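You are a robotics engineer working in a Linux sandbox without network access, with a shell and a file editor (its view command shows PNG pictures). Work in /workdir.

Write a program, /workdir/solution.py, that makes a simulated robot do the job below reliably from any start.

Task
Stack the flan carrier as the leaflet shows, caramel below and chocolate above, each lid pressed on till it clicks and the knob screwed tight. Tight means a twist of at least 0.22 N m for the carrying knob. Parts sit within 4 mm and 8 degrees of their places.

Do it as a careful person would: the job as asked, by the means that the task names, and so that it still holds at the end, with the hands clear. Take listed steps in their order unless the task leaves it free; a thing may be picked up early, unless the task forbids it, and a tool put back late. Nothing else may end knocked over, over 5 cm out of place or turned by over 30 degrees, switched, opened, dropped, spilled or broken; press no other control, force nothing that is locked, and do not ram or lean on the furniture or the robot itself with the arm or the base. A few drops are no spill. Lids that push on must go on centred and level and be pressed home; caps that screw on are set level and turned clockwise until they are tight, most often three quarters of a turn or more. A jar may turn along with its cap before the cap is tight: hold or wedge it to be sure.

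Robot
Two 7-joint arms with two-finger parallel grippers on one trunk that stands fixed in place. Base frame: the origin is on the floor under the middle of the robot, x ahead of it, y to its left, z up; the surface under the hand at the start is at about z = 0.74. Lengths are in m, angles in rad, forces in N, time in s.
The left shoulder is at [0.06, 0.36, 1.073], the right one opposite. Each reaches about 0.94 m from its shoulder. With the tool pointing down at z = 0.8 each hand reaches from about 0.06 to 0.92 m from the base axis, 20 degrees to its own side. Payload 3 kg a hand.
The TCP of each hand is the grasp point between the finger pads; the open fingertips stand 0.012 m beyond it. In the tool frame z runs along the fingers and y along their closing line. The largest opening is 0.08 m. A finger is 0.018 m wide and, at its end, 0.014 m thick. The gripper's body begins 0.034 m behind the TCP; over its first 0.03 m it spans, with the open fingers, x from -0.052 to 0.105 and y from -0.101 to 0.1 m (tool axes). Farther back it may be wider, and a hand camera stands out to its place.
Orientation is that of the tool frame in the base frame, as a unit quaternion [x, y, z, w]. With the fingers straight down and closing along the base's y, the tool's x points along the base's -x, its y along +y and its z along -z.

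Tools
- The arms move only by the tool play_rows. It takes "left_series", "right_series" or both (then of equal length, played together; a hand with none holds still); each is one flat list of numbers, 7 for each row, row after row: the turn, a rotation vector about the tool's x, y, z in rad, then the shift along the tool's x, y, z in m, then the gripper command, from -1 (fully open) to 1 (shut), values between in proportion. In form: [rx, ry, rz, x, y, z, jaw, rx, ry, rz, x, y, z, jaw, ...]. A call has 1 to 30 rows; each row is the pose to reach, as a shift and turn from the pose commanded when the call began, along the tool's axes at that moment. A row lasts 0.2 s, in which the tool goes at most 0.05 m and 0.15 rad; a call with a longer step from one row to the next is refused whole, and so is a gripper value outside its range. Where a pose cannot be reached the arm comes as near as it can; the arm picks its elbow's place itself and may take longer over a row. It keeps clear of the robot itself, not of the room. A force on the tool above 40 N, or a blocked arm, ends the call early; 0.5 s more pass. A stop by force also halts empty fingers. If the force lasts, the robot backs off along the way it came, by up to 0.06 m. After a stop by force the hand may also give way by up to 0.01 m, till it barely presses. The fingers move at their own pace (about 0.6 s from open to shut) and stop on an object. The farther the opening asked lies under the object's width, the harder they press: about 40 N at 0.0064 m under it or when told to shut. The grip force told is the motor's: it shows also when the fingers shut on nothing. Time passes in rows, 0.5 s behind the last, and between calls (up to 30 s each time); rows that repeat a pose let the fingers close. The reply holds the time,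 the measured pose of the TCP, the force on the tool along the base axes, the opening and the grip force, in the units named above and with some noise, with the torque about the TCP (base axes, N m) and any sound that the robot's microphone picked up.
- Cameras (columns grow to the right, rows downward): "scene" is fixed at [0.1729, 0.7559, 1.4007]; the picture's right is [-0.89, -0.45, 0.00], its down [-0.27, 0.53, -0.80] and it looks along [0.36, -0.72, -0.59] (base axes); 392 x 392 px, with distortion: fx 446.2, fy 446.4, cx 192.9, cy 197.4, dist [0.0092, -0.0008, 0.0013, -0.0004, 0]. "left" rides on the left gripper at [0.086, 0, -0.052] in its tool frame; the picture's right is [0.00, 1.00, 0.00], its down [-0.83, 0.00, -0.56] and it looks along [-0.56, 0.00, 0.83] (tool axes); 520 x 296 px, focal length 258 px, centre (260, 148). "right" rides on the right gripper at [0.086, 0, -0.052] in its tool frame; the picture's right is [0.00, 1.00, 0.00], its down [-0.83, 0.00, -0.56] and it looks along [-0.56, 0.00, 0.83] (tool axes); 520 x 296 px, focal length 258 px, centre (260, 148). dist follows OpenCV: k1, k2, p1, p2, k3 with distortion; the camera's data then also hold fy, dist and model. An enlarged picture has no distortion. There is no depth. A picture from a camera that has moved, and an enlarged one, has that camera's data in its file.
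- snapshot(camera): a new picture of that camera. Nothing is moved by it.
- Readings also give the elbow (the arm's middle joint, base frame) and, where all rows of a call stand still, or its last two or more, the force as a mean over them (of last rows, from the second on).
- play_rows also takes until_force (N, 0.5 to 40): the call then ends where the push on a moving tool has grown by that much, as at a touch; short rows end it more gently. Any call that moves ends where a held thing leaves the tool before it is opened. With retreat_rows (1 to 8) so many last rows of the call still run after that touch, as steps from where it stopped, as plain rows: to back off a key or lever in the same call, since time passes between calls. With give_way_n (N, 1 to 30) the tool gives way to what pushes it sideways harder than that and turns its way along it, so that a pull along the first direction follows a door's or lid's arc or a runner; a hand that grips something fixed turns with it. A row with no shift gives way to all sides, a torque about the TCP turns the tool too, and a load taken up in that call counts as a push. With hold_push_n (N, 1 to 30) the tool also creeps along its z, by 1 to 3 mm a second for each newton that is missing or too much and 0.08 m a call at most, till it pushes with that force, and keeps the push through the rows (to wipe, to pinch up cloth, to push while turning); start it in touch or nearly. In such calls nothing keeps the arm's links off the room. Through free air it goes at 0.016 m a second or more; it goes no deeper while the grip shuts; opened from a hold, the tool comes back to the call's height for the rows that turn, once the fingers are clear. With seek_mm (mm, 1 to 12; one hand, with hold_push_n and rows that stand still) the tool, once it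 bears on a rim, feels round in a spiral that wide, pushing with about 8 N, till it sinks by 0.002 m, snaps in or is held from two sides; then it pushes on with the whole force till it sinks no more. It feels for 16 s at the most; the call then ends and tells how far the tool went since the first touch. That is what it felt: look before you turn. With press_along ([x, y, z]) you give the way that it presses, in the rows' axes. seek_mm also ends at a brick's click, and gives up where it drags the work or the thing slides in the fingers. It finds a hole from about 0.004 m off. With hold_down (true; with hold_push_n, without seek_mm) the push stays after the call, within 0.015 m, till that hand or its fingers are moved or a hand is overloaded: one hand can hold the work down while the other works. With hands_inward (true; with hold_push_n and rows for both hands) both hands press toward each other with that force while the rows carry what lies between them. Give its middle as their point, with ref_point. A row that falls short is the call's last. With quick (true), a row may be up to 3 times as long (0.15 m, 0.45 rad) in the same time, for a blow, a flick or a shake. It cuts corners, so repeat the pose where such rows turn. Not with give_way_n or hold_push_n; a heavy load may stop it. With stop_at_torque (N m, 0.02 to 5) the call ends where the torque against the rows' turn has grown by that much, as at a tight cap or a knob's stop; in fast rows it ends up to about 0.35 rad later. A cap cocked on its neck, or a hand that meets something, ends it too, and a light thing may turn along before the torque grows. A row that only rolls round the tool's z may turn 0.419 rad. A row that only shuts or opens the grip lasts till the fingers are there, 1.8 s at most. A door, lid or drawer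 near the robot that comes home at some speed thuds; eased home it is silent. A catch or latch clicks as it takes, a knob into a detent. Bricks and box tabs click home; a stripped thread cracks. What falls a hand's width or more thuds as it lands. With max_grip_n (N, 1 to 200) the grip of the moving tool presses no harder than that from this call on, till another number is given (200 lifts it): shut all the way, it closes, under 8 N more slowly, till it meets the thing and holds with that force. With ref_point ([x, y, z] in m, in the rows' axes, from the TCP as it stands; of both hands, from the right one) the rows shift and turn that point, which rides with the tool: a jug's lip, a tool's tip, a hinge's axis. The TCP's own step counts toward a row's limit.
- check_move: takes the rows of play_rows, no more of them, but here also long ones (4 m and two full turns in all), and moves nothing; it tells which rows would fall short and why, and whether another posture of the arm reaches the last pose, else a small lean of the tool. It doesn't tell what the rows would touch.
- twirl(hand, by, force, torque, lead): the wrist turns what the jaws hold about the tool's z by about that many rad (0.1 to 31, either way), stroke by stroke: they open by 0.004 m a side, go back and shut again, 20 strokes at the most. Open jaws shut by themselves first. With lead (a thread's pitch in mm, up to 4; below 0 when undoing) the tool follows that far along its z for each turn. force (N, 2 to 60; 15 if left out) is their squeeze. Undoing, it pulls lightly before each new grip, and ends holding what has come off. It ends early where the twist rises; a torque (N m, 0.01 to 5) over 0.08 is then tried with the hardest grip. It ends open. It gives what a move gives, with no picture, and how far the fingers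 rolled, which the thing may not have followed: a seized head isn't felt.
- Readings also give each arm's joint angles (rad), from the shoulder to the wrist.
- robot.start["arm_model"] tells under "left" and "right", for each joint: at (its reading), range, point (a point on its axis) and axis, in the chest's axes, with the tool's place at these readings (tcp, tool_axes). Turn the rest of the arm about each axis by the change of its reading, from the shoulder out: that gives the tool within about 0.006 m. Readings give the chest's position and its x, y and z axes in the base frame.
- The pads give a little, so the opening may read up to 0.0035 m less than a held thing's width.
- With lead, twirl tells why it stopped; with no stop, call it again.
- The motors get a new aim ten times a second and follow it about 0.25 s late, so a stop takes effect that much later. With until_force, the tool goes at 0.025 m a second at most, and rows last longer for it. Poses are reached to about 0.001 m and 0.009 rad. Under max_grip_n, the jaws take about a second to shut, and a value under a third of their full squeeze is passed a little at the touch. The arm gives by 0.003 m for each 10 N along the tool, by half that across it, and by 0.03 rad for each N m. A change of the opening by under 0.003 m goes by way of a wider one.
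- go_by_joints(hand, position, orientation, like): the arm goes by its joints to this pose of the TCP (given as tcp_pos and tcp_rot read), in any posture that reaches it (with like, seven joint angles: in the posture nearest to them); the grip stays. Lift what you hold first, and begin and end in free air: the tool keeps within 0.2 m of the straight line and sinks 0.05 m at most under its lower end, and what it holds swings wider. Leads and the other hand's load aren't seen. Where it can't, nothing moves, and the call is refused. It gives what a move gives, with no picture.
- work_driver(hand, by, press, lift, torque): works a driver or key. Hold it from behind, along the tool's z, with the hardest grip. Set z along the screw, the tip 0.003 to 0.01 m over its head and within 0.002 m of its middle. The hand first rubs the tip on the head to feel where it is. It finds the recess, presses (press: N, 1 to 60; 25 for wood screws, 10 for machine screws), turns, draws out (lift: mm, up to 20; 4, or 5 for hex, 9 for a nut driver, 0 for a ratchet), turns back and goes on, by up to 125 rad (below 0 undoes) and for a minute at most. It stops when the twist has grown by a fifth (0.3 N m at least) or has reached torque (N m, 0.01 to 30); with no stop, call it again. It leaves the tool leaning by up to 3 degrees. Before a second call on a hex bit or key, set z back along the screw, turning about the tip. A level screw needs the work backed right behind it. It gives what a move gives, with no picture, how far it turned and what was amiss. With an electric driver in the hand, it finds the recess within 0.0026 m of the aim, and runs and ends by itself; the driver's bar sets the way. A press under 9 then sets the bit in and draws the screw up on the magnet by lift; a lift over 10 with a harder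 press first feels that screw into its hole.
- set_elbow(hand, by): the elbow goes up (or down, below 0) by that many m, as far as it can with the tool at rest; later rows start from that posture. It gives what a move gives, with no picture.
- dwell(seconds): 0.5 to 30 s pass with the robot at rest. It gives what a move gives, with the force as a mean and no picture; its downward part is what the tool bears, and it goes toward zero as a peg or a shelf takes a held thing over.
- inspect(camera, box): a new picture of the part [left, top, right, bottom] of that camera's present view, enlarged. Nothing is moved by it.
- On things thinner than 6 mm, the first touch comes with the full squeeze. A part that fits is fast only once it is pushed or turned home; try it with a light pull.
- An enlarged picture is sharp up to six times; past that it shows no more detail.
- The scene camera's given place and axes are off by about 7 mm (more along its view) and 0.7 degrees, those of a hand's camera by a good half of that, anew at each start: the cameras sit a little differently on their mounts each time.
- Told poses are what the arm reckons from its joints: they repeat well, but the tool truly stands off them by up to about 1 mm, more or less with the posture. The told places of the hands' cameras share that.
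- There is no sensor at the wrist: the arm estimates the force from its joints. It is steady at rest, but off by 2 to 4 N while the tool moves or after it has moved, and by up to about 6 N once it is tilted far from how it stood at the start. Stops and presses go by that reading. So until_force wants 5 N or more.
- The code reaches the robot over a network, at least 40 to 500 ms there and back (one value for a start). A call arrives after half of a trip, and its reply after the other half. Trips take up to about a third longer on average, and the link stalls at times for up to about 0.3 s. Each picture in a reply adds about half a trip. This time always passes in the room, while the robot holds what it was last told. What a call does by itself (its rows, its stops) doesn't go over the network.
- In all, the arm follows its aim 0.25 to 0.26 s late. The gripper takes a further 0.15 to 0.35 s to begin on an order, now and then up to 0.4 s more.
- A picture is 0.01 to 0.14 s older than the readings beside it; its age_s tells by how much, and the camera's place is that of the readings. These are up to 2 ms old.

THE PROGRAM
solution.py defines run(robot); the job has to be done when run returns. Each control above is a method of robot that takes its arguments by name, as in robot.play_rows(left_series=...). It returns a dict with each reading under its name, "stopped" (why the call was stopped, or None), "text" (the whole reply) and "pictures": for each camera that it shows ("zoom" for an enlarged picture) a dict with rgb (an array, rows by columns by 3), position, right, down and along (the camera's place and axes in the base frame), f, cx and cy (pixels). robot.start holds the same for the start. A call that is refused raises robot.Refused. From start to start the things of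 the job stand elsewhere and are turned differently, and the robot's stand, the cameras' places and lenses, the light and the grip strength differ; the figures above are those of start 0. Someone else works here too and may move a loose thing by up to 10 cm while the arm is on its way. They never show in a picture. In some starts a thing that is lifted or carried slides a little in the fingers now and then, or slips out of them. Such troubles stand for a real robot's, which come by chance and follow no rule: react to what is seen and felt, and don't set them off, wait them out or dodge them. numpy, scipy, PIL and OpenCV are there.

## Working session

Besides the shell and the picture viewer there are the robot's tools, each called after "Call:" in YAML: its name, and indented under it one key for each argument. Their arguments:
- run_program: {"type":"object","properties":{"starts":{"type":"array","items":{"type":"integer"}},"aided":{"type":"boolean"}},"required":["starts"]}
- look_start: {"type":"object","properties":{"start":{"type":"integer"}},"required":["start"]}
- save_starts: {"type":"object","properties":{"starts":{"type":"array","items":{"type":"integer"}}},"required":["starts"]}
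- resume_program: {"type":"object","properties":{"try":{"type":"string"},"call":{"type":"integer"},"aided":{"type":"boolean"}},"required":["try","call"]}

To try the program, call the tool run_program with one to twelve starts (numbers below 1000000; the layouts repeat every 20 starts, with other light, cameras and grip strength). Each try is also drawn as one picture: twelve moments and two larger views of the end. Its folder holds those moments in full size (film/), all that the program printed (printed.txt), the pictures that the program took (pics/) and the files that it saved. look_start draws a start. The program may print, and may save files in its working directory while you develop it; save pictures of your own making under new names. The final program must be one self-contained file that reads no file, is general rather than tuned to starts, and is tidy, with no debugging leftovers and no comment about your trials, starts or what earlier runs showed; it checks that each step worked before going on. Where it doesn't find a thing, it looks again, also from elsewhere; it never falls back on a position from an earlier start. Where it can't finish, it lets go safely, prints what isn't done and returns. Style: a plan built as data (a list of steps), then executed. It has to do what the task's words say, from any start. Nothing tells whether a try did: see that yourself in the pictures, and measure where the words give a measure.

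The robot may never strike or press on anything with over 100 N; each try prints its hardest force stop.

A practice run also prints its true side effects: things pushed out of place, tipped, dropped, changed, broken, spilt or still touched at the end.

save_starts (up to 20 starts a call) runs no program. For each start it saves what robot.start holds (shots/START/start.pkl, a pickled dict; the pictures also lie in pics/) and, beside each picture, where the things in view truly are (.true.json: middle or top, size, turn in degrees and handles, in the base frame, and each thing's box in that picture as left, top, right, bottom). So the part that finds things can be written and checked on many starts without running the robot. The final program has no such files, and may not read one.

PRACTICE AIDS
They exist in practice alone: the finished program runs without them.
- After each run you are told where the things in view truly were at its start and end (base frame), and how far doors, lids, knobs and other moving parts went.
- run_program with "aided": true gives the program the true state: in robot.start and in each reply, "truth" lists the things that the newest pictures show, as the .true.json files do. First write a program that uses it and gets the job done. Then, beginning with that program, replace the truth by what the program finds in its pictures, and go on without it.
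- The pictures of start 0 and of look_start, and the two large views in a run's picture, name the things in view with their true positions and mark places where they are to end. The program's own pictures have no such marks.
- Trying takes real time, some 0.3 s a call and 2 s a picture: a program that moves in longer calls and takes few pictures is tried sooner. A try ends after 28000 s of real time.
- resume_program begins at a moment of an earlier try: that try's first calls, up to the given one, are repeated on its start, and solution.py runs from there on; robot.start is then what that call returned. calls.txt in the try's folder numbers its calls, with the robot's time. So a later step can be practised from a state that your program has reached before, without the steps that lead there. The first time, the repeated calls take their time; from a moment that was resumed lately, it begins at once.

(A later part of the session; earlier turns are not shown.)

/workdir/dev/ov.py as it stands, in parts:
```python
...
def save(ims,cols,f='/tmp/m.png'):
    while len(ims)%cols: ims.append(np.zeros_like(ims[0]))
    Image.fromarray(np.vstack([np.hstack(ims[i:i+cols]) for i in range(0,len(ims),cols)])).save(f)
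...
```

Call:
run_program:
  starts: [84,85,86,87,88,89,90,91,92,93,94,95]

```text
start 84: the program ran to its end; ended at 1262 s after 607 calls; force stops 0; side effects: none; picture: runs/034_start84/film.png
truly, at the start (base frame, m): flan carrier base middle [0.703, 0.031, 0.808], turned -103.0 degrees; short spacer middle [0.443, -0.018, 0.75], turned 88.0 degrees; cup rack middle [0.492, 0.3, 0.751], turned 119.0 degrees; caramel flan cup middle [0.402, 0.059, 0.76], turned -124.0 degrees; caramel flan cup middle [0.661, 0.203, 0.76], turned -84.0 degrees; caramel flan cup middle [0.543, 0.025, 0.76], turned -98.0 degrees; long spacer middle [0.55, -0.056, 0.76], turned -139.0 degrees; cup rack middle [0.727, 0.338, 0.751], turned -1.0 degrees; chocolate flan cup middle [0.542, 0.147, 0.76], turned 136.0 degrees; chocolate flan cup middle [0.52, -0.297, 0.76], turned -42.0 degrees; chocolate flan cup middle [0.746, 0.171, 0.76], turned -92.0 degrees; thick washer middle [0.443, -0.212, 0.744], turned -158.0 degrees; flan lid middle [0.735, -0.243, 0.751], turned -178.0 degrees; flan lid middle [0.473, -0.124, 0.751], turned -112.0 degrees; flan lid middle [0.568, -0.137, 0.751], turned -105.0 degrees; flan lid middle [0.435, -0.314, 0.751], turned -94.0 degrees
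truly, at the end (base frame, m): flan carrier base middle [0.704, 0.031, 0.808], turned -103.0 degrees; cup rack middle [0.711, 0.041, 0.779], turned 146.0 degrees; caramel flan cup middle [0.731, 0.071, 0.772], turned -112.0 degrees; caramel flan cup middle [0.726, -0.011, 0.772], turned -170.0 degrees; caramel flan cup middle [0.656, 0.033, 0.772], turned -104.0 degrees; cup rack middle [0.692, 0.032, 0.841], turned -92.0 degrees; chocolate flan cup middle [0.73, 0.072, 0.834], turned 69.0 degrees; chocolate flan cup middle [0.726, -0.011, 0.834], turned -79.0 degrees; chocolate flan cup middle [0.657, 0.034, 0.834], turned -24.0 degrees; thick washer middle [0.704, 0.031, 0.856], turned 163.0 degrees; flan lid middle [0.726, -0.011, 0.797], turned 131.0 degrees; flan lid middle [0.656, 0.033, 0.797], turned -108.0 degrees; flan lid middle [0.731, 0.071, 0.797], turned -99.0 degrees; flan lid middle [0.726, -0.011, 0.859], turned -35.0 degrees; flan lid middle [0.73, 0.072, 0.859], turned -43.0 degrees; flan lid middle [0.657, 0.034, 0.859], turned -173.0 degrees
seat caramel cup: the caramel cup slipped out of the fingers
seat chocolate cup: the chocolate cup would not go in
The carrier is stacked and its knob is tight.

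start 85: the program ran to its end; ended at 1109 s after 501 calls; force stops 0; side effects: none; picture: runs/034_start85/film.png
truly, at the start (base frame, m): flan carrier base middle [0.599, 0.071, 0.808], turned -96.0 degrees; short spacer middle [0.442, -0.226, 0.75], turned 109.0 degrees; cup rack middle [0.532, 0.368, 0.751], turned -99.0 degrees; caramel flan cup middle [0.52, 0.239, 0.76], turned -1.0 degrees; caramel flan cup middle [0.774, 0.016, 0.76], turned 84.0 degrees; caramel flan cup middle [0.469, 0.072, 0.76], turned 170.0 degrees; long spacer middle [0.611, -0.063, 0.76], turned -28.0 degrees; cup rack middle [0.736, 0.386, 0.751], turned 9.0 degrees; chocolate flan cup middle [0.644, 0.216, 0.76], turned 99.0 degrees; chocolate flan cup middle [0.526, -0.21, 0.76], turned -5.0 degrees; chocolate flan cup middle [0.773, 0.206, 0.76], turned -113.0 degrees; thick washer middle [0.543, -0.047, 0.744], turned -179.0 degrees; flan lid middle [0.781, -0.071, 0.751], turned -86.0 degrees; flan lid middle [0.456, -0.08, 0.751], turned 115.0 degrees; flan lid middle [0.647, -0.24, 0.751], turned 41.0 degrees; flan lid middle [0.547, -0.128, 0.751], turned -7.0 degrees
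truly, at the end (base frame, m): flan carrier base middle [0.599, 0.07, 0.808], turned -96.0 degrees; short spacer middle [0.599, 0.07, 0.758], turned 115.0 degrees; cup rack middle [0.587, 0.07, 0.779], turned -88.0 degrees; caramel flan cup middle [0.622, 0.112, 0.772], turned 58.0 degrees; caramel flan cup middle [0.625, 0.03, 0.772], turned 41.0 degrees; caramel flan cup middle [0.55, 0.069, 0.772], turned -155.0 degrees; long spacer middle [0.598, 0.07, 0.81], turned 3.0 degrees; cup rack middle [0.587, 0.07, 0.841], turned -88.0 degrees; chocolate flan cup middle [0.622, 0.114, 0.834], turned 150.0 degrees; chocolate flan cup middle [0.551, 0.07, 0.834], turned 111.0 degrees; chocolate flan cup middle [0.625, 0.031, 0.834], turned -156.0 degrees; thick washer middle [0.599, 0.07, 0.856], turned 126.0 degrees; flan lid middle [0.625, 0.03, 0.797], turned -131.0 degrees; flan lid middle [0.622, 0.112, 0.797], turned 101.0 degrees; flan lid middle [0.55, 0.069, 0.797], turned 66.0 degrees; flan lid middle [0.625, 0.031, 0.859], turned -86.0 degrees
The carrier is stacked and its knob is tight.

start 86: the program ran to its end; ended at 1185 s after 546 calls; force stops 1, the hardest at 40 N; side effects: none; picture: runs/034_start86/film.png
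truly, at the start (base frame, m): flan carrier base middle [0.54, 0.08, 0.808], turned -90.0 degrees; short spacer middle [0.587, -0.116, 0.75], turned -162.0 degrees; cup rack middle [0.424, 0.355, 0.751], turned -87.0 degrees; caramel flan cup middle [0.67, 0.052, 0.76], turned 118.0 degrees; caramel flan cup middle [0.667, -0.164, 0.76], turned 133.0 degrees; caramel flan cup middle [0.526, 0.226, 0.76], turned -152.0 degrees; long spacer middle [0.742, -0.161, 0.76], turned -179.0 degrees; cup rack middle [0.698, 0.393, 0.751], turned -91.0 degrees; chocolate flan cup middle [0.391, 0.174, 0.76], turned 139.0 degrees; chocolate flan cup middle [0.452, -0.058, 0.76], turned -177.0 degrees; chocolate flan cup middle [0.637, 0.258, 0.76], turned 134.0 degrees; thick washer middle [0.366, 0.084, 0.744], turned 68.0 degrees; flan lid middle [0.511, -0.152, 0.751], turned 2.0 degrees; flan lid middle [0.408, -0.226, 0.751], turned -15.0 degrees; flan lid middle [0.5, -0.235, 0.751], turned 84.0 degrees; flan lid middle [0.659, -0.069, 0.751], turned -125.0 degrees
truly, at the end (base frame, m): flan carrier base middle [0.476, 0.095, 0.808], turned -92.0 degrees; cup rack middle [0.482, 0.084, 0.779], turned 26.0 degrees; caramel flan cup middle [0.503, 0.134, 0.772], turned -145.0 degrees; caramel flan cup middle [0.497, 0.051, 0.772], turned 101.0 degrees; cup rack middle [0.464, 0.096, 0.841], turned -93.0 degrees; chocolate flan cup middle [0.498, 0.053, 0.834], turned 110.0 degrees; chocolate flan cup middle [0.502, 0.135, 0.834], turned -155.0 degrees; thick washer middle [0.476, 0.095, 0.856], turned 16.0 degrees; flan lid middle [0.503, 0.134, 0.797], turned 105.0 degrees; flan lid middle [0.428, 0.097, 0.797], turned 65.0 degrees; flan lid middle [0.497, 0.051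, 0.797], turned 27.0 degrees; flan lid middle [0.502, 0.135, 0.859], turned -142.0 degrees; flan lid middle [0.498, 0.053, 0.859], turned -28.0 degrees; flan lid middle [0.427, 0.098, 0.859], turned 164.0 degrees; carrying knob middle [0.476, 0.095, 0.887], turned 13.0 degrees; cup divider middle [0.515, 0.527, 0.794], turned -90.0 degrees
thread washer: the washer slid in the fingers
thread washer: the washer slid in the fingers
The carrier is stacked and its knob is tight.

start 87: the program ran to its end; ended at 1098 s after 516 calls; force stops 0; side effects: none; picture: runs/034_start87/film.png
truly, at the start (base frame, m): flan carrier base middle [0.54, 0.121, 0.808], turned -84.0 degrees; short spacer middle [0.424, 0.205, 0.75], turned 90.0 degrees; cup rack middle [0.406, 0.407, 0.751], turned 4.0 degrees; caramel flan cup middle [0.377, 0.264, 0.76], turned -178.0 degrees; caramel flan cup middle [0.536, -0.119, 0.76], turned 69.0 degrees; caramel flan cup middle [0.546, 0.34, 0.76], turned 157.0 degrees; long spacer middle [0.344, -0.136, 0.76], turned -130.0 degrees; cup rack middle [0.693, 0.404, 0.751], turned -5.0 degrees; chocolate flan cup middle [0.457, 0.266, 0.76], turned -90.0 degrees; chocolate flan cup middle [0.333, -0.205, 0.76], turned -133.0 degrees; chocolate flan cup middle [0.641, 0.261, 0.76], turned -27.0 degrees; thick washer middle [0.392, 0.098, 0.744], turned -54.0 degrees; flan lid middle [0.673, -0.049, 0.751], turned -112.0 degrees; flan lid middle [0.36, 0.18, 0.751], turned 169.0 degrees; flan lid middle [0.367, -0.002, 0.751], turned 29.0 degrees; flan lid middle [0.435, -0.166, 0.751], turned -55.0 degrees
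truly, at the end (base frame, m): flan carrier base middle [0.54, 0.122, 0.808], turned -84.0 degrees; short spacer middle [0.54, 0.121, 0.758], turned 58.0 degrees; cup rack middle [0.546, 0.111, 0.779], turned 31.0 degrees; caramel flan cup middle [0.562, 0.163, 0.772], turned -66.0 degrees; caramel flan cup middle [0.491, 0.122, 0.772], turned 59.0 degrees; caramel flan cup middle [0.565, 0.08, 0.772], turned 103.0 degrees; long spacer middle [0.539, 0.122, 0.81], turned 172.0 degrees; cup rack middle [0.546, 0.112, 0.841], turned 31.0 degrees; chocolate flan cup middle [0.564, 0.082, 0.834], turned -38.0 degrees; chocolate flan cup middle [0.563, 0.164, 0.834], turned -55.0 degrees; chocolate flan cup middle [0.491, 0.121, 0.834], turned -34.0 degrees; thick washer middle [0.54, 0.122, 0.856], turned -83.0 degrees; flan lid middle [0.565, 0.08, 0.797], turned -43.0 degrees; flan lid middle [0.562, 0.163, 0.797], turned -29.0 degrees; flan lid middle [0.491, 0.122, 0.797], turned 32.0 degrees; flan lid middle [0.563, 0.164, 0.859], turned -85.0 degrees
The carrier is stacked and its knob is tight.

start 88: the program ran to its end; ended at 1189 s after 507 calls; force stops 0; side effects: none; picture: runs/034_start88/film.png
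truly, at the start (base frame, m): flan carrier base middle [0.54, 0.13, 0.808], turned -90.0 degrees; short spacer middle [0.327, 0.019, 0.75], turned 74.0 degrees; cup rack middle [0.394, 0.4, 0.751], turned 83.0 degrees; caramel flan cup middle [0.605, 0.306, 0.76], turned 174.0 degrees; caramel flan cup middle [0.517, -0.011, 0.76], turned -153.0 degrees; caramel flan cup middle [0.68, 0.313, 0.76], turned 2.0 degrees; long spacer middle [0.431, -0.203, 0.76], turned -156.0 degrees; cup rack middle [0.59, 0.443, 0.751], turned 95.0 degrees; chocolate flan cup middle [0.4, 0.172, 0.76], turned -28.0 degrees; chocolate flan cup middle [0.391, 0.268, 0.76], turned -148.0 degrees; chocolate flan cup middle [0.665, 0.175, 0.76], turned -168.0 degrees; thick washer middle [0.377, -0.149, 0.744], turned -45.0 degrees; flan lid middle [0.506, -0.106, 0.751], turned -12.0 degrees; flan lid middle [0.611, -0.102, 0.751], turned 103.0 degrees; flan lid middle [0.541, -0.2, 0.751], turned -37.0 degrees; flan lid middle [0.822, -0.143, 0.751], turned 179.0 degrees
truly, at the end (base frame, m): flan carrier base middle [0.539, 0.131, 0.808], turned -90.0 degrees; short spacer middle [0.539, 0.131, 0.758], turned 53.0 degrees; cup rack middle [0.546, 0.121, 0.779], turned 32.0 degrees; caramel flan cup middle [0.564, 0.174, 0.772], turned 93.0 degrees; caramel flan cup middle [0.492, 0.131, 0.772], turned 126.0 degrees; caramel flan cup middle [0.565, 0.091, 0.772], turned -84.0 degrees; long spacer middle [0.54, 0.132, 0.81], turned -173.0 degrees; cup rack middle [0.546, 0.121, 0.841], turned 29.0 degrees; chocolate flan cup middle [0.564, 0.172, 0.834], turned 96.0 degrees; chocolate flan cup middle [0.563, 0.091, 0.834], turned -119.0 degrees; chocolate flan cup middle [0.491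, 0.131, 0.834], turned -47.0 degrees; thick washer middle [0.54, 0.132, 0.856], turned -56.0 degrees; flan lid middle [0.564, 0.174, 0.797], turned -102.0 degrees; flan lid middle [0.492, 0.131, 0.797], turned 53.0 degrees; flan lid middle [0.565, 0.091, 0.797], turned -43.0 degrees; flan lid middle [0.491, 0.131, 0.859], turned 145.0 degrees
The carrier is stacked and its knob is tight.

start 89: the program ran to its end; ended at 1141 s after 494 calls; force stops 0; side effects: none; picture: runs/034_start89/film.png
truly, at the start (base frame, m): flan carrier base middle [0.586, 0.177, 0.808], turned -89.0 degrees; short spacer middle [0.702, -0.164, 0.75], turned 30.0 degrees; cup rack middle [0.483, 0.487, 0.751], turned -103.0 degrees; caramel flan cup middle [0.38, 0.163, 0.76], turned 0.0 degrees; caramel flan cup middle [0.519, -0.133, 0.76], turned -179.0 degrees; caramel flan cup middle [0.51, 0.319, 0.76], turned -61.0 degrees; long spacer middle [0.429, -0.171, 0.76], turned 37.0 degrees; cup rack middle [0.775, 0.505, 0.751], turned -169.0 degrees; chocolate flan cup middle [0.704, 0.349, 0.76], turned 141.0 degrees; chocolate flan cup middle [0.426, 0.281, 0.76], turned -168.0 degrees; chocolate flan cup middle [0.603, 0.345, 0.76], turned -125.0 degrees; thick washer middle [0.443, -0.127, 0.744], turned 95.0 degrees; flan lid middle [0.711, -0.031, 0.751], turned 106.0 degrees; flan lid middle [0.497, 0.003, 0.751], turned -175.0 degrees; flan lid middle [0.824, -0.11, 0.751], turned -163.0 degrees; flan lid middle [0.602, -0.039, 0.751], turned 103.0 degrees
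truly, at the end (base frame, m): flan carrier base middle [0.586, 0.177, 0.808], turned -88.0 degrees; short spacer middle [0.585, 0.177, 0.758], turned 45.0 degrees; cup rack middle [0.573, 0.177, 0.779], turned -90.0 degrees; caramel flan cup middle [0.61, 0.219, 0.772], turned 173.0 degrees; caramel flan cup middle [0.609, 0.137, 0.772], turned 141.0 degrees; caramel flan cup middle [0.536, 0.177, 0.772], turned -15.0 degrees; long spacer middle [0.585, 0.178, 0.81], turned 110.0 degrees; cup rack middle [0.591, 0.188, 0.841], turned 153.0 degrees; chocolate flan cup middle [0.538, 0.175, 0.834], turned 99.0 degrees; chocolate flan cup middle [0.607, 0.22, 0.834], turned -42.0 degrees; chocolate flan cup middle [0.611, 0.138, 0.834], turned 157.0 degrees; thick washer middle [0.585, 0.177, 0.856], turned 77.0 degrees; flan lid middle [0.536, 0.177, 0.797], turned -166.0 degrees; flan lid middle [0.61, 0.219, 0.797], turned 6.0 degrees; flan lid middle [0.609, 0.137, 0.797], turned 135.0 degrees; flan lid middle [0.607, 0.22, 0.859], turned 178.0 degrees
The carrier is stacked and its knob is tight.

start 90: the program ran to its end; ended at 1094 s after 453 calls; force stops 0; side effects: none; picture: runs/034_start90/film.png
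truly, at the start (base frame, m): flan carrier base middle [0.64, 0.13, 0.808], turned -90.0 degrees; short spacer middle [0.521, -0.224, 0.75], turned 156.0 degrees; cup rack middle [0.489, 0.437, 0.751], turned -3.0 degrees; caramel flan cup middle [0.454, 0.252, 0.76], turned -113.0 degrees; caramel flan cup middle [0.646, -0.003, 0.76], turned 156.0 degrees; caramel flan cup middle [0.667, 0.251, 0.76], turned -88.0 degrees; long spacer middle [0.458, -0.184, 0.76], turned -61.0 degrees; cup rack middle [0.702, 0.391, 0.751], turned -83.0 degrees; chocolate flan cup middle [0.542, 0.292, 0.76], turned -65.0 degrees; chocolate flan cup middle [0.644, -0.103, 0.76], turned -132.0 degrees; chocolate flan cup middle [0.781, 0.247, 0.76], turned 94.0 degrees; thick washer middle [0.469, 0.07, 0.744], turned -161.0 degrees; flan lid middle [0.758, -0.084, 0.751], turned -56.0 degrees; flan lid middle [0.438, -0.041, 0.751], turned 156.0 degrees; flan lid middle [0.874, -0.182, 0.751], turned -83.0 degrees; flan lid middle [0.536, -0.12, 0.751], turned 117.0 degrees
truly, at the end (base frame, m): flan carrier base middle [0.64, 0.129, 0.808], turned -90.0 degrees; short spacer middle [0.64, 0.128, 0.758], turned -88.0 degrees; cup rack middle [0.628, 0.128, 0.779], turned -89.0 degrees; caramel flan cup middle [0.665, 0.088, 0.772], turned -120.0 degrees; caramel flan cup middle [0.664, 0.17, 0.772], turned -115.0 degrees; caramel flan cup middle [0.592, 0.128, 0.772], turned -167.0 degrees; long spacer middle [0.64, 0.129, 0.81], turned -87.0 degrees; cup rack middle [0.628, 0.129, 0.841], turned -89.0 degrees; chocolate flan cup middle [0.662, 0.171, 0.834], turned -5.0 degrees; chocolate flan cup middle [0.592, 0.129, 0.834], turned -149.0 degrees; chocolate flan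 cup middle [0.664, 0.089, 0.834], turned 5.0 degrees; thick washer middle [0.64, 0.129, 0.856], turned -152.0 degrees; flan lid middle [0.664, 0.17, 0.797], turned 44.0 degrees; flan lid middle [0.665, 0.088, 0.797], turned 93.0 degrees; flan lid middle [0.592, 0.128, 0.797], turned -92.0 degrees; flan lid middle [0.662, 0.171, 0.859], turned -146.0 degrees
The carrier is stacked and its knob is tight.

start 91: the program ran to its end; ended at 1215 s after 548 calls; force stops 0; side effects: none; picture: runs/034_start91/film.png
truly, at the start (base frame, m): flan carrier base middle [0.59, 0.13, 0.808], turned -90.0 degrees; short spacer middle [0.533, -0.019, 0.75], turned -55.0 degrees; cup rack middle [0.467, 0.393, 0.751], turned -97.0 degrees; caramel flan cup middle [0.448, 0.154, 0.76], turned -22.0 degrees; caramel flan cup middle [0.696, 0.004, 0.76], turned -89.0 degrees; caramel flan cup middle [0.573, 0.259, 0.76], turned 94.0 degrees; long spacer middle [0.667, -0.226, 0.76], turned 59.0 degrees; cup rack middle [0.649, 0.388, 0.751], turned -100.0 degrees; chocolate flan cup middle [0.47, 0.266, 0.76], turned -84.0 degrees; chocolate flan cup middle [0.501, -0.078, 0.76], turned 174.0 degrees; chocolate flan cup middle [0.718, 0.182, 0.76], turned 20.0 degrees; thick washer middle [0.426, -0.194, 0.744], turned 130.0 degrees; flan lid middle [0.41, -0.1, 0.751], turned -24.0 degrees; flan lid middle [0.411, 0.066, 0.751], turned -74.0 degrees; flan lid middle [0.602, -0.194, 0.751], turned -91.0 degrees; flan lid middle [0.609, -0.02, 0.751], turned -101.0 degrees
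truly, at the end (base frame, m): flan carrier base middle [0.59, 0.13, 0.808], turned -90.0 degrees; short spacer middle [0.59, 0.13, 0.758], turned -177.0 degrees; cup rack middle [0.578, 0.13, 0.779], turned -87.0 degrees; caramel flan cup middle [0.612, 0.173, 0.772], turned 42.0 degrees; caramel flan cup middle [0.616, 0.09, 0.772], turned -49.0 degrees; caramel flan cup middle [0.542, 0.129, 0.772], turned 49.0 degrees; long spacer middle [0.59, 0.13, 0.81], turned 69.0 degrees; cup rack middle [0.578, 0.13, 0.841], turned -89.0 degrees; chocolate flan cup middle [0.612, 0.171, 0.834], turned -32.0 degrees; chocolate flan cup middle [0.541, 0.128, 0.834], turned 171.0 degrees; chocolate flan cup middle [0.615, 0.088, 0.834], turned 24.0 degrees; thick washer middle [0.59, 0.13, 0.856], turned 115.0 degrees; flan lid middle [0.542, 0.129, 0.797], turned -22.0 degrees; flan lid middle [0.612, 0.173, 0.797], turned -5.0 degrees; flan lid middle [0.616, 0.09, 0.797], turned -73.0 degrees; flan lid middle [0.541, 0.128, 0.859], turned -139.0 degrees
thread short spacer: the short spacer slipped out of the fingers
The carrier is stacked and its knob is tight.

start 92: the program ran to its end; ended at 1252 s after 507 calls; force stops 0; side effects: none; picture: runs/034_start92/film.png
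truly, at the start (base frame, m): flan carrier base middle [0.59, 0.08, 0.808], turned -90.0 degrees; short spacer middle [0.404, -0.141, 0.75], turned -135.0 degrees; cup rack middle [0.413, 0.369, 0.751], turned -63.0 degrees; caramel flan cup middle [0.42, 0.029, 0.76], turned -76.0 degrees; caramel flan cup middle [0.784, -0.227, 0.76], turned -28.0 degrees; caramel flan cup middle [0.624, 0.217, 0.76], turned -73.0 degrees; long spacer middle [0.386, -0.206, 0.76], turned -153.0 degrees; cup rack middle [0.606, 0.35, 0.751], turned 167.0 degrees; chocolate flan cup middle [0.449, 0.223, 0.76], turned -85.0 degrees; chocolate flan cup middle [0.561, -0.048, 0.76], turned -96.0 degrees; chocolate flan cup middle [0.423, 0.135, 0.76], turned 27.0 degrees; thick washer middle [0.42, -0.277, 0.744], turned 164.0 degrees; flan lid middle [0.551, -0.161, 0.751], turned 81.0 degrees; flan lid middle [0.44, -0.06, 0.751], turned -91.0 degrees; flan lid middle [0.561, -0.256, 0.751], turned 34.0 degrees; flan lid middle [0.465, -0.208, 0.751], turned 7.0 degrees
truly, at the end (base frame, m): flan carrier base middle [0.587, 0.08, 0.808], turned -90.0 degrees; short spacer middle [0.587, 0.08, 0.758], turned -156.0 degrees; cup rack middle [0.575, 0.08, 0.779], turned -90.0 degrees; caramel flan cup middle [0.612, 0.121, 0.772], turned -123.0 degrees; caramel flan cup middle [0.611, 0.039, 0.772], turned -33.0 degrees; caramel flan cup middle [0.54, 0.081, 0.772], turned -55.0 degrees; long spacer middle [0.587, 0.08, 0.81], turned -168.0 degrees; cup rack middle [0.592, 0.091, 0.841], turned 149.0 degrees; chocolate flan cup middle [0.537, 0.081, 0.834], turned 60.0 degrees; chocolate flan cup middle [0.61, 0.037, 0.834], turned 90.0 degrees; chocolate flan cup middle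 [0.611, 0.12, 0.834], turned 73.0 degrees; thick washer middle [0.586, 0.08, 0.856], turned -129.0 degrees; flan lid middle [0.54, 0.081, 0.797], turned 106.0 degrees; flan lid middle [0.612, 0.121, 0.797], turned 137.0 degrees; flan lid middle [0.611, 0.039, 0.797], turned 86.0 degrees; flan lid middle [0.611, 0.12, 0.859], turned -23.0 degrees
thread rack: the rack slipped out of the fingers
The carrier is stacked and its knob is tight.

start 93: the program ran to its end; ended at 1634 s after 625 calls; force stops 0; side effects: none; picture: runs/034_start93/film.png
truly, at the start (base frame, m): flan carrier base middle [0.59, 0.08, 0.808], turned -90.0 degrees; short spacer middle [0.512, -0.224, 0.75], turned 73.0 degrees; cup rack middle [0.499, 0.398, 0.751], turned 3.0 degrees; caramel flan cup middle [0.432, 0.213, 0.76], turned 144.0 degrees; caramel flan cup middle [0.436, -0.099, 0.76], turned -59.0 degrees; caramel flan cup middle [0.608, 0.253, 0.76], turned -83.0 degrees; long spacer middle [0.592, -0.028, 0.76], turned 74.0 degrees; cup rack middle [0.739, 0.389, 0.751], turned -81.0 degrees; chocolate flan cup middle [0.529, 0.207, 0.76], turned -96.0 degrees; chocolate flan cup middle [0.443, 0.097, 0.76], turned 71.0 degrees; chocolate flan cup middle [0.691, 0.213, 0.76], turned -58.0 degrees; thick washer middle [0.453, -0.214, 0.744], turned -175.0 degrees; flan lid middle [0.63, -0.14, 0.751], turned -131.0 degrees; flan lid middle [0.447, 0.013, 0.751], turned -95.0 degrees; flan lid middle [0.572, -0.273, 0.751], turned -84.0 degrees; flan lid middle [0.725, 0.041, 0.751], turned 102.0 degrees
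truly, at the end (base frame, m): flan carrier base middle [0.59, 0.08, 0.808], turned -90.0 degrees; short spacer middle [0.589, 0.08, 0.758], turned 88.0 degrees; cup rack middle [0.595, 0.069, 0.779], turned 26.0 degrees; caramel flan cup middle [0.541, 0.082, 0.772], turned 64.0 degrees; caramel flan cup middle [0.616, 0.12, 0.772], turned -162.0 degrees; caramel flan cup middle [0.61, 0.037, 0.772], turned -89.0 degrees; long spacer middle [0.59, 0.08, 0.81], turned -22.0 degrees; cup rack middle [0.578, 0.08, 0.841], turned -92.0 degrees; chocolate flan cup middle [0.612, 0.039, 0.834], turned -63.0 degrees; chocolate flan cup middle [0.615, 0.12, 0.834], turned 133.0 degrees; chocolate flan cup middle [0.542, 0.083, 0.834], turned -81.0 degrees; thick washer middle [0.59, 0.08, 0.856], turned 149.0 degrees; flan lid middle [0.541, 0.082, 0.797], turned -146.0 degrees; flan lid middle [0.616, 0.12, 0.797], turned -167.0 degrees; flan lid middle [0.61, 0.037, 0.797], turned 64.0 degrees; flan lid middle [0.612, 0.039, 0.859], turned 38.0 degrees
align rack: no hand can get at the lower rack
align rack: no hand can get at the lower rack
start knob: the knob slipped out of the fingers
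Not done: align rack

start 94: the program ran to its end; ended at 1273 s after 601 calls; force stops 0; side effects: none; picture: runs/034_start94/film.png
truly, at the start (base frame, m): flan carrier base middle [0.64, 0.23, 0.808], turned -90.0 degrees; short spacer middle [0.589, -0.142, 0.75], turned -69.0 degrees; cup rack middle [0.526, 0.52, 0.751], turned -66.0 degrees; caramel flan cup middle [0.514, 0.245, 0.76], turned 178.0 degrees; caramel flan cup middle [0.821, -0.076, 0.76], turned 37.0 degrees; caramel flan cup middle [0.679, 0.36, 0.76], turned -91.0 degrees; long spacer middle [0.54, 0.022, 0.76], turned -173.0 degrees; cup rack middle [0.85, 0.563, 0.751], turned -15.0 degrees; chocolate flan cup middle [0.438, 0.328, 0.76], turned 153.0 degrees; chocolate flan cup middle [0.768, 0.258, 0.76], turned 38.0 degrees; chocolate flan cup middle [0.558, 0.354, 0.76], turned -3.0 degrees; thick washer middle [0.494, -0.123, 0.744], turned -118.0 degrees; flan lid middle [0.738, 0.068, 0.751], turned -152.0 degrees; flan lid middle [0.436, 0.193, 0.751], turned 3.0 degrees; flan lid middle [0.575, -0.061, 0.751], turned -32.0 degrees; flan lid middle [0.45, -0.043, 0.751], turned 84.0 degrees
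truly, at the end (base frame, m): flan carrier base middle [0.639, 0.231, 0.808], turned -90.0 degrees; cup rack middle [0.627, 0.231, 0.779], turned -94.0 degrees; caramel flan cup middle [0.665, 0.27, 0.772], turned -151.0 degrees; caramel flan cup middle [0.591, 0.234, 0.772], turned 153.0 degrees; long spacer middle [0.64, 0.231, 0.81], turned -143.0 degrees; cup rack middle [0.645, 0.22, 0.841], turned 28.0 degrees; chocolate flan cup middle [0.664, 0.273, 0.834], turned -157.0 degrees; chocolate flan cup middle [0.662, 0.19, 0.834], turned -17.0 degrees; chocolate flan cup middle [0.592, 0.233, 0.834], turned 21.0 degrees; thick washer middle [0.639, 0.231, 0.856], turned -87.0 degrees; flan lid middle [0.66, 0.189, 0.797], turned -149.0 degrees; flan lid middle [0.665, 0.27, 0.797], turned 92.0 degrees; flan lid middle [0.591, 0.234, 0.797], turned -64.0 degrees; flan lid middle [0.664, 0.273, 0.859], turned 153.0 degrees; flan lid middle [0.662, 0.19, 0.859], turned -63.0 degrees; flan lid middle [0.592, 0.233, 0.859], turned -43.0 degrees
seat chocolate cup: the chocolate cup would not go in
seat chocolate cup: the chocolate cup slipped out of the fingers
seat chocolate cup: the chocolate cup slipped out of the fingers
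The carrier is stacked and its knob is tight.

start 95: the program ran to its end; ended at 1163 s after 477 calls; force stops 0; side effects: none; picture: runs/034_start95/film.png
truly, at the start (base frame, m): flan carrier base middle [0.54, 0.18, 0.808], turned -90.0 degrees; short spacer middle [0.394, 0.091, 0.75], turned -101.0 degrees; cup rack middle [0.4, 0.475, 0.751], turned -37.0 degrees; caramel flan cup middle [0.361, 0.279, 0.76], turned -3.0 degrees; caramel flan cup middle [0.722, -0.078, 0.76], turned -174.0 degrees; caramel flan cup middle [0.666, 0.242, 0.76], turned -99.0 degrees; long spacer middle [0.344, -0.11, 0.76], turned 19.0 degrees; cup rack middle [0.603, 0.423, 0.751], turned -101.0 degrees; chocolate flan cup middle [0.366, 0.182, 0.76], turned 101.0 degrees; chocolate flan cup middle [0.475, 0.058, 0.76], turned -86.0 degrees; chocolate flan cup middle [0.449, 0.324, 0.76], turned 160.0 degrees; thick washer middle [0.399, -0.151, 0.744], turned 116.0 degrees; flan lid middle [0.634, -0.048, 0.751], turned -108.0 degrees; flan lid middle [0.336, -0.009, 0.751], turned 69.0 degrees; flan lid middle [0.483, -0.15, 0.751], turned -13.0 degrees; flan lid middle [0.501, -0.057, 0.751], turned 98.0 degrees
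truly, at the end (base frame, m): flan carrier base middle [0.54, 0.182, 0.808], turned -90.0 degrees; short spacer middle [0.54, 0.182, 0.758], turned -65.0 degrees; cup rack middle [0.527, 0.182, 0.841], turned -91.0 degrees; caramel flan cup middle [0.491, 0.182, 0.772], turned -89.0 degrees; caramel flan cup middle [0.564, 0.14, 0.772], turned -74.0 degrees; caramel flan cup middle [0.564, 0.225, 0.772], turned -122.0 degrees; long spacer middle [0.54, 0.182, 0.81], turned 11.0 degrees; cup rack middle [0.528, 0.182, 0.779], turned -89.0 degrees; chocolate flan cup middle [0.564, 0.223, 0.834], turned -159.0 degrees; chocolate flan cup middle [0.491, 0.182, 0.834], turned -110.0 degrees; chocolate flan cup middle [0.562, 0.141, 0.834], turned 165.0 degrees; thick washer middle [0.54, 0.182, 0.856], turned 118.0 degrees; flan lid middle [0.564, 0.14, 0.797], turned -82.0 degrees; flan lid middle [0.564, 0.225, 0.797], turned 77.0 degrees; flan lid middle [0.491, 0.182, 0.797], turned -31.0 degrees; flan lid middle [0.564, 0.223, 0.859], turned -132.0 degrees
The carrier is stacked and its knob is tight.
```

```bash
cd /workdir && cmp solution.py /tmp/final_034.py && cmp solution.py runs/034_start84/solution.py && echo "solution.py is the tested file" && python - <<'EOF'
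import glob, numpy as np, cv2
from PIL import Image
ims=[]
for s in range(84,96):
    fs=sorted(glob.glob(f'/workdir/runs/034_start{s}/pics/*.png'),key=lambda f:int(f.split('/')[-1].split('_')[0]))
    im=np.ascontiguousarray(np.array(Image.open(fs[-1]).convert('RGB'))[::-1,::-1][:,60:460])
    cv2.putText(im,str(s),(5,24),0,0.8,(255,255,0),2); ims.append(im)
Image.fromarray(np.vstack([np.hstack(ims[i:i+4]) for i in (0,4,8)])).save('/tmp/ends.png')
EOF
grep -n -E "open\(|np\.load|np\.save|pickle|truth|log\(|trace|#D" solution.py | head
```

```text
solution.py is the tested file
```

View /workdir/runs/034_start93/film.png

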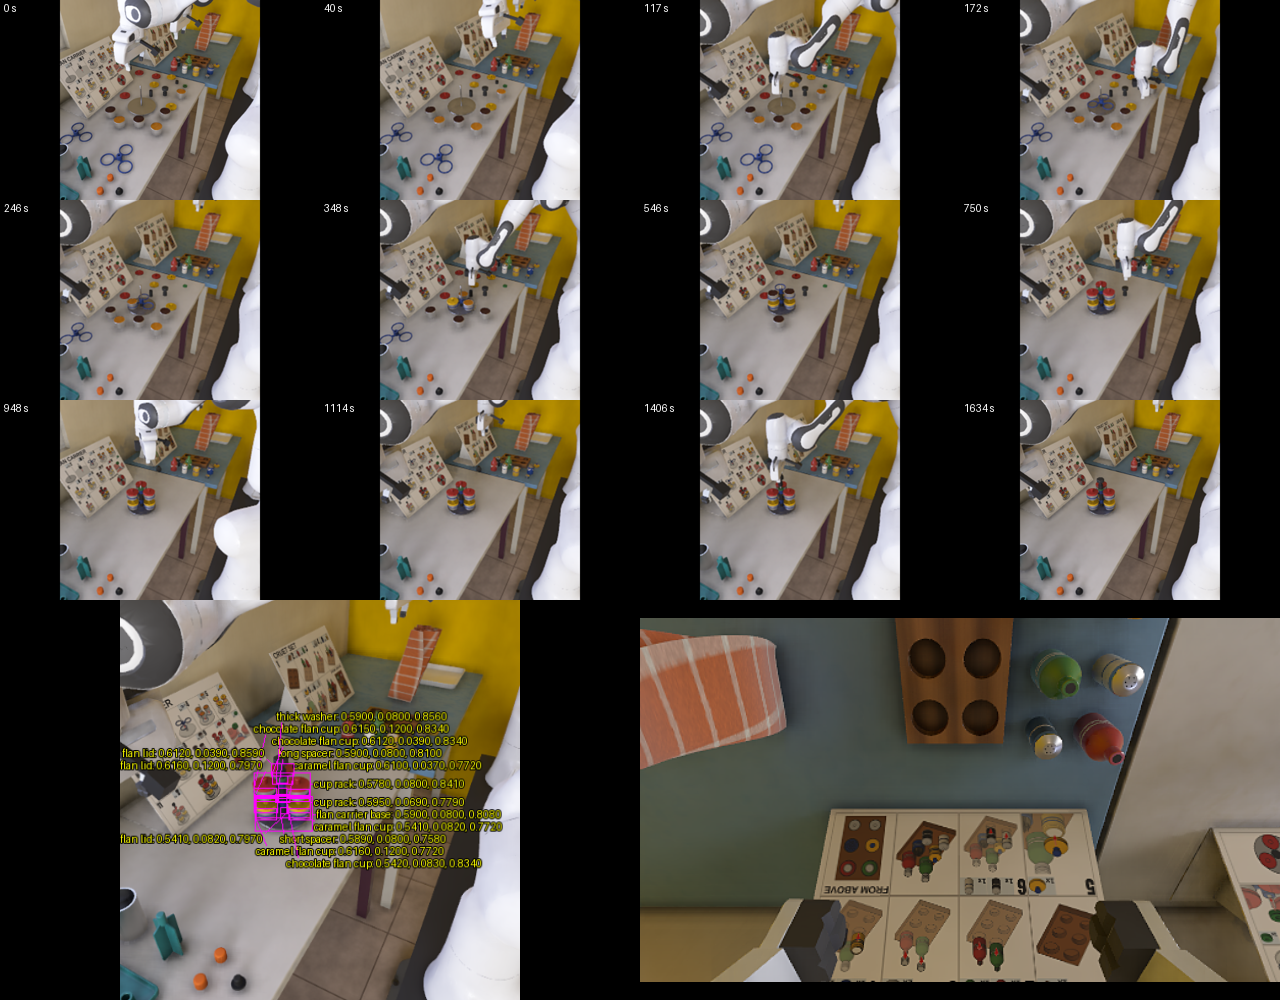

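View /workdir/runs/034_start84/film.png

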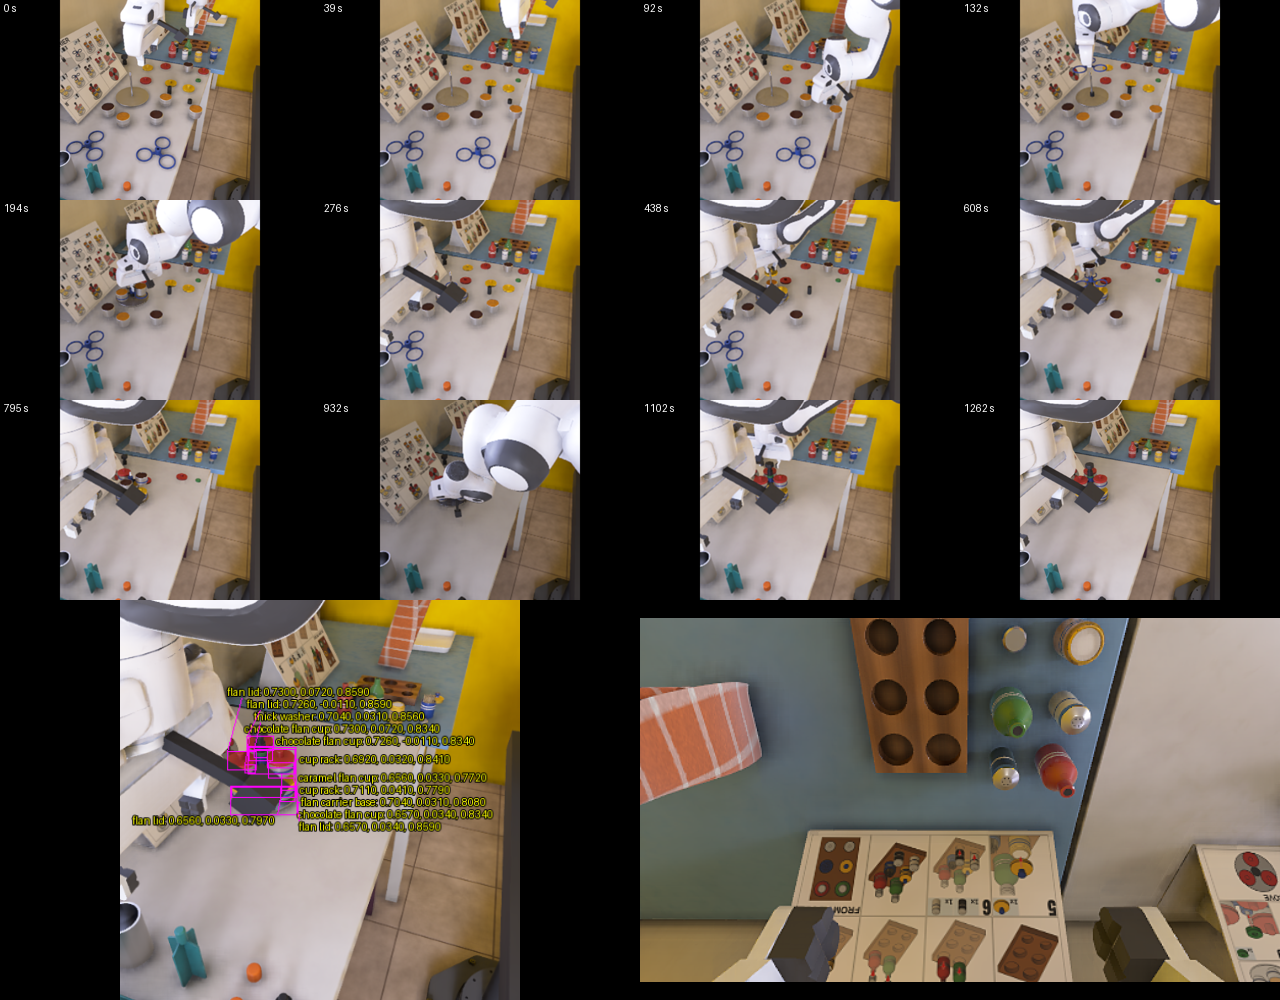

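View /tmp/ends.png

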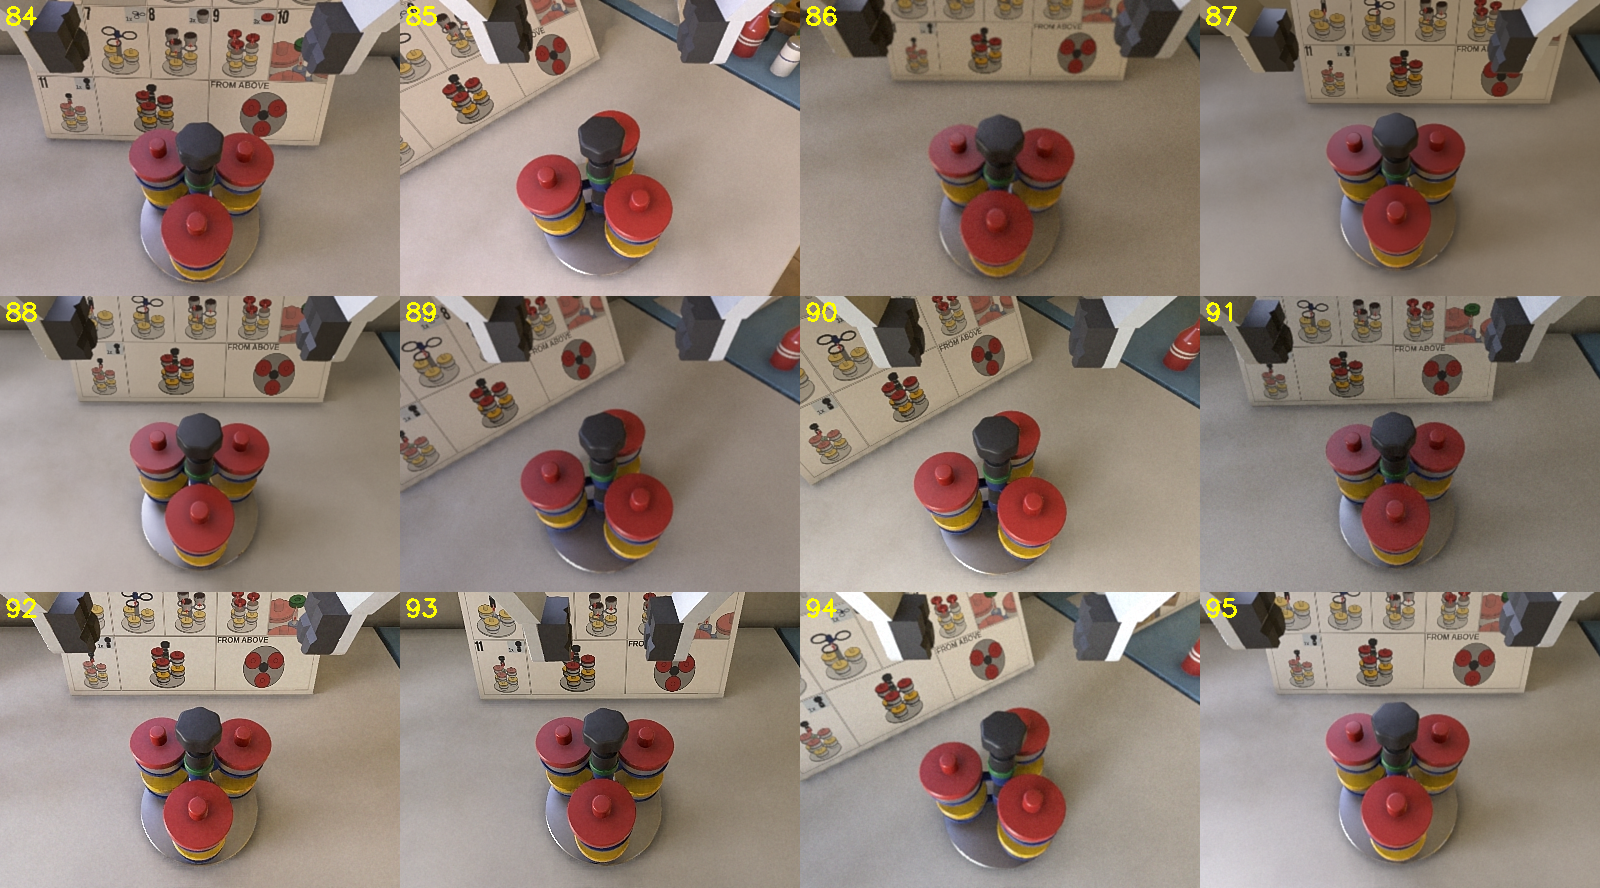

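```bash
cd /workdir && cmp solution.py /tmp/final_034.py && echo same; python -m py_compile solution.py && echo compiles; wc -l solution.py; grep -nE "open\(|np\.load|imread|imwrite|pickle|truth" solution.py | head; ls -d */ | head -50
```

```text
same
compiles
1927 solution.py
__pycache__/
dev/
exp/
pics/
runs/
shots/
src/
start0/
```

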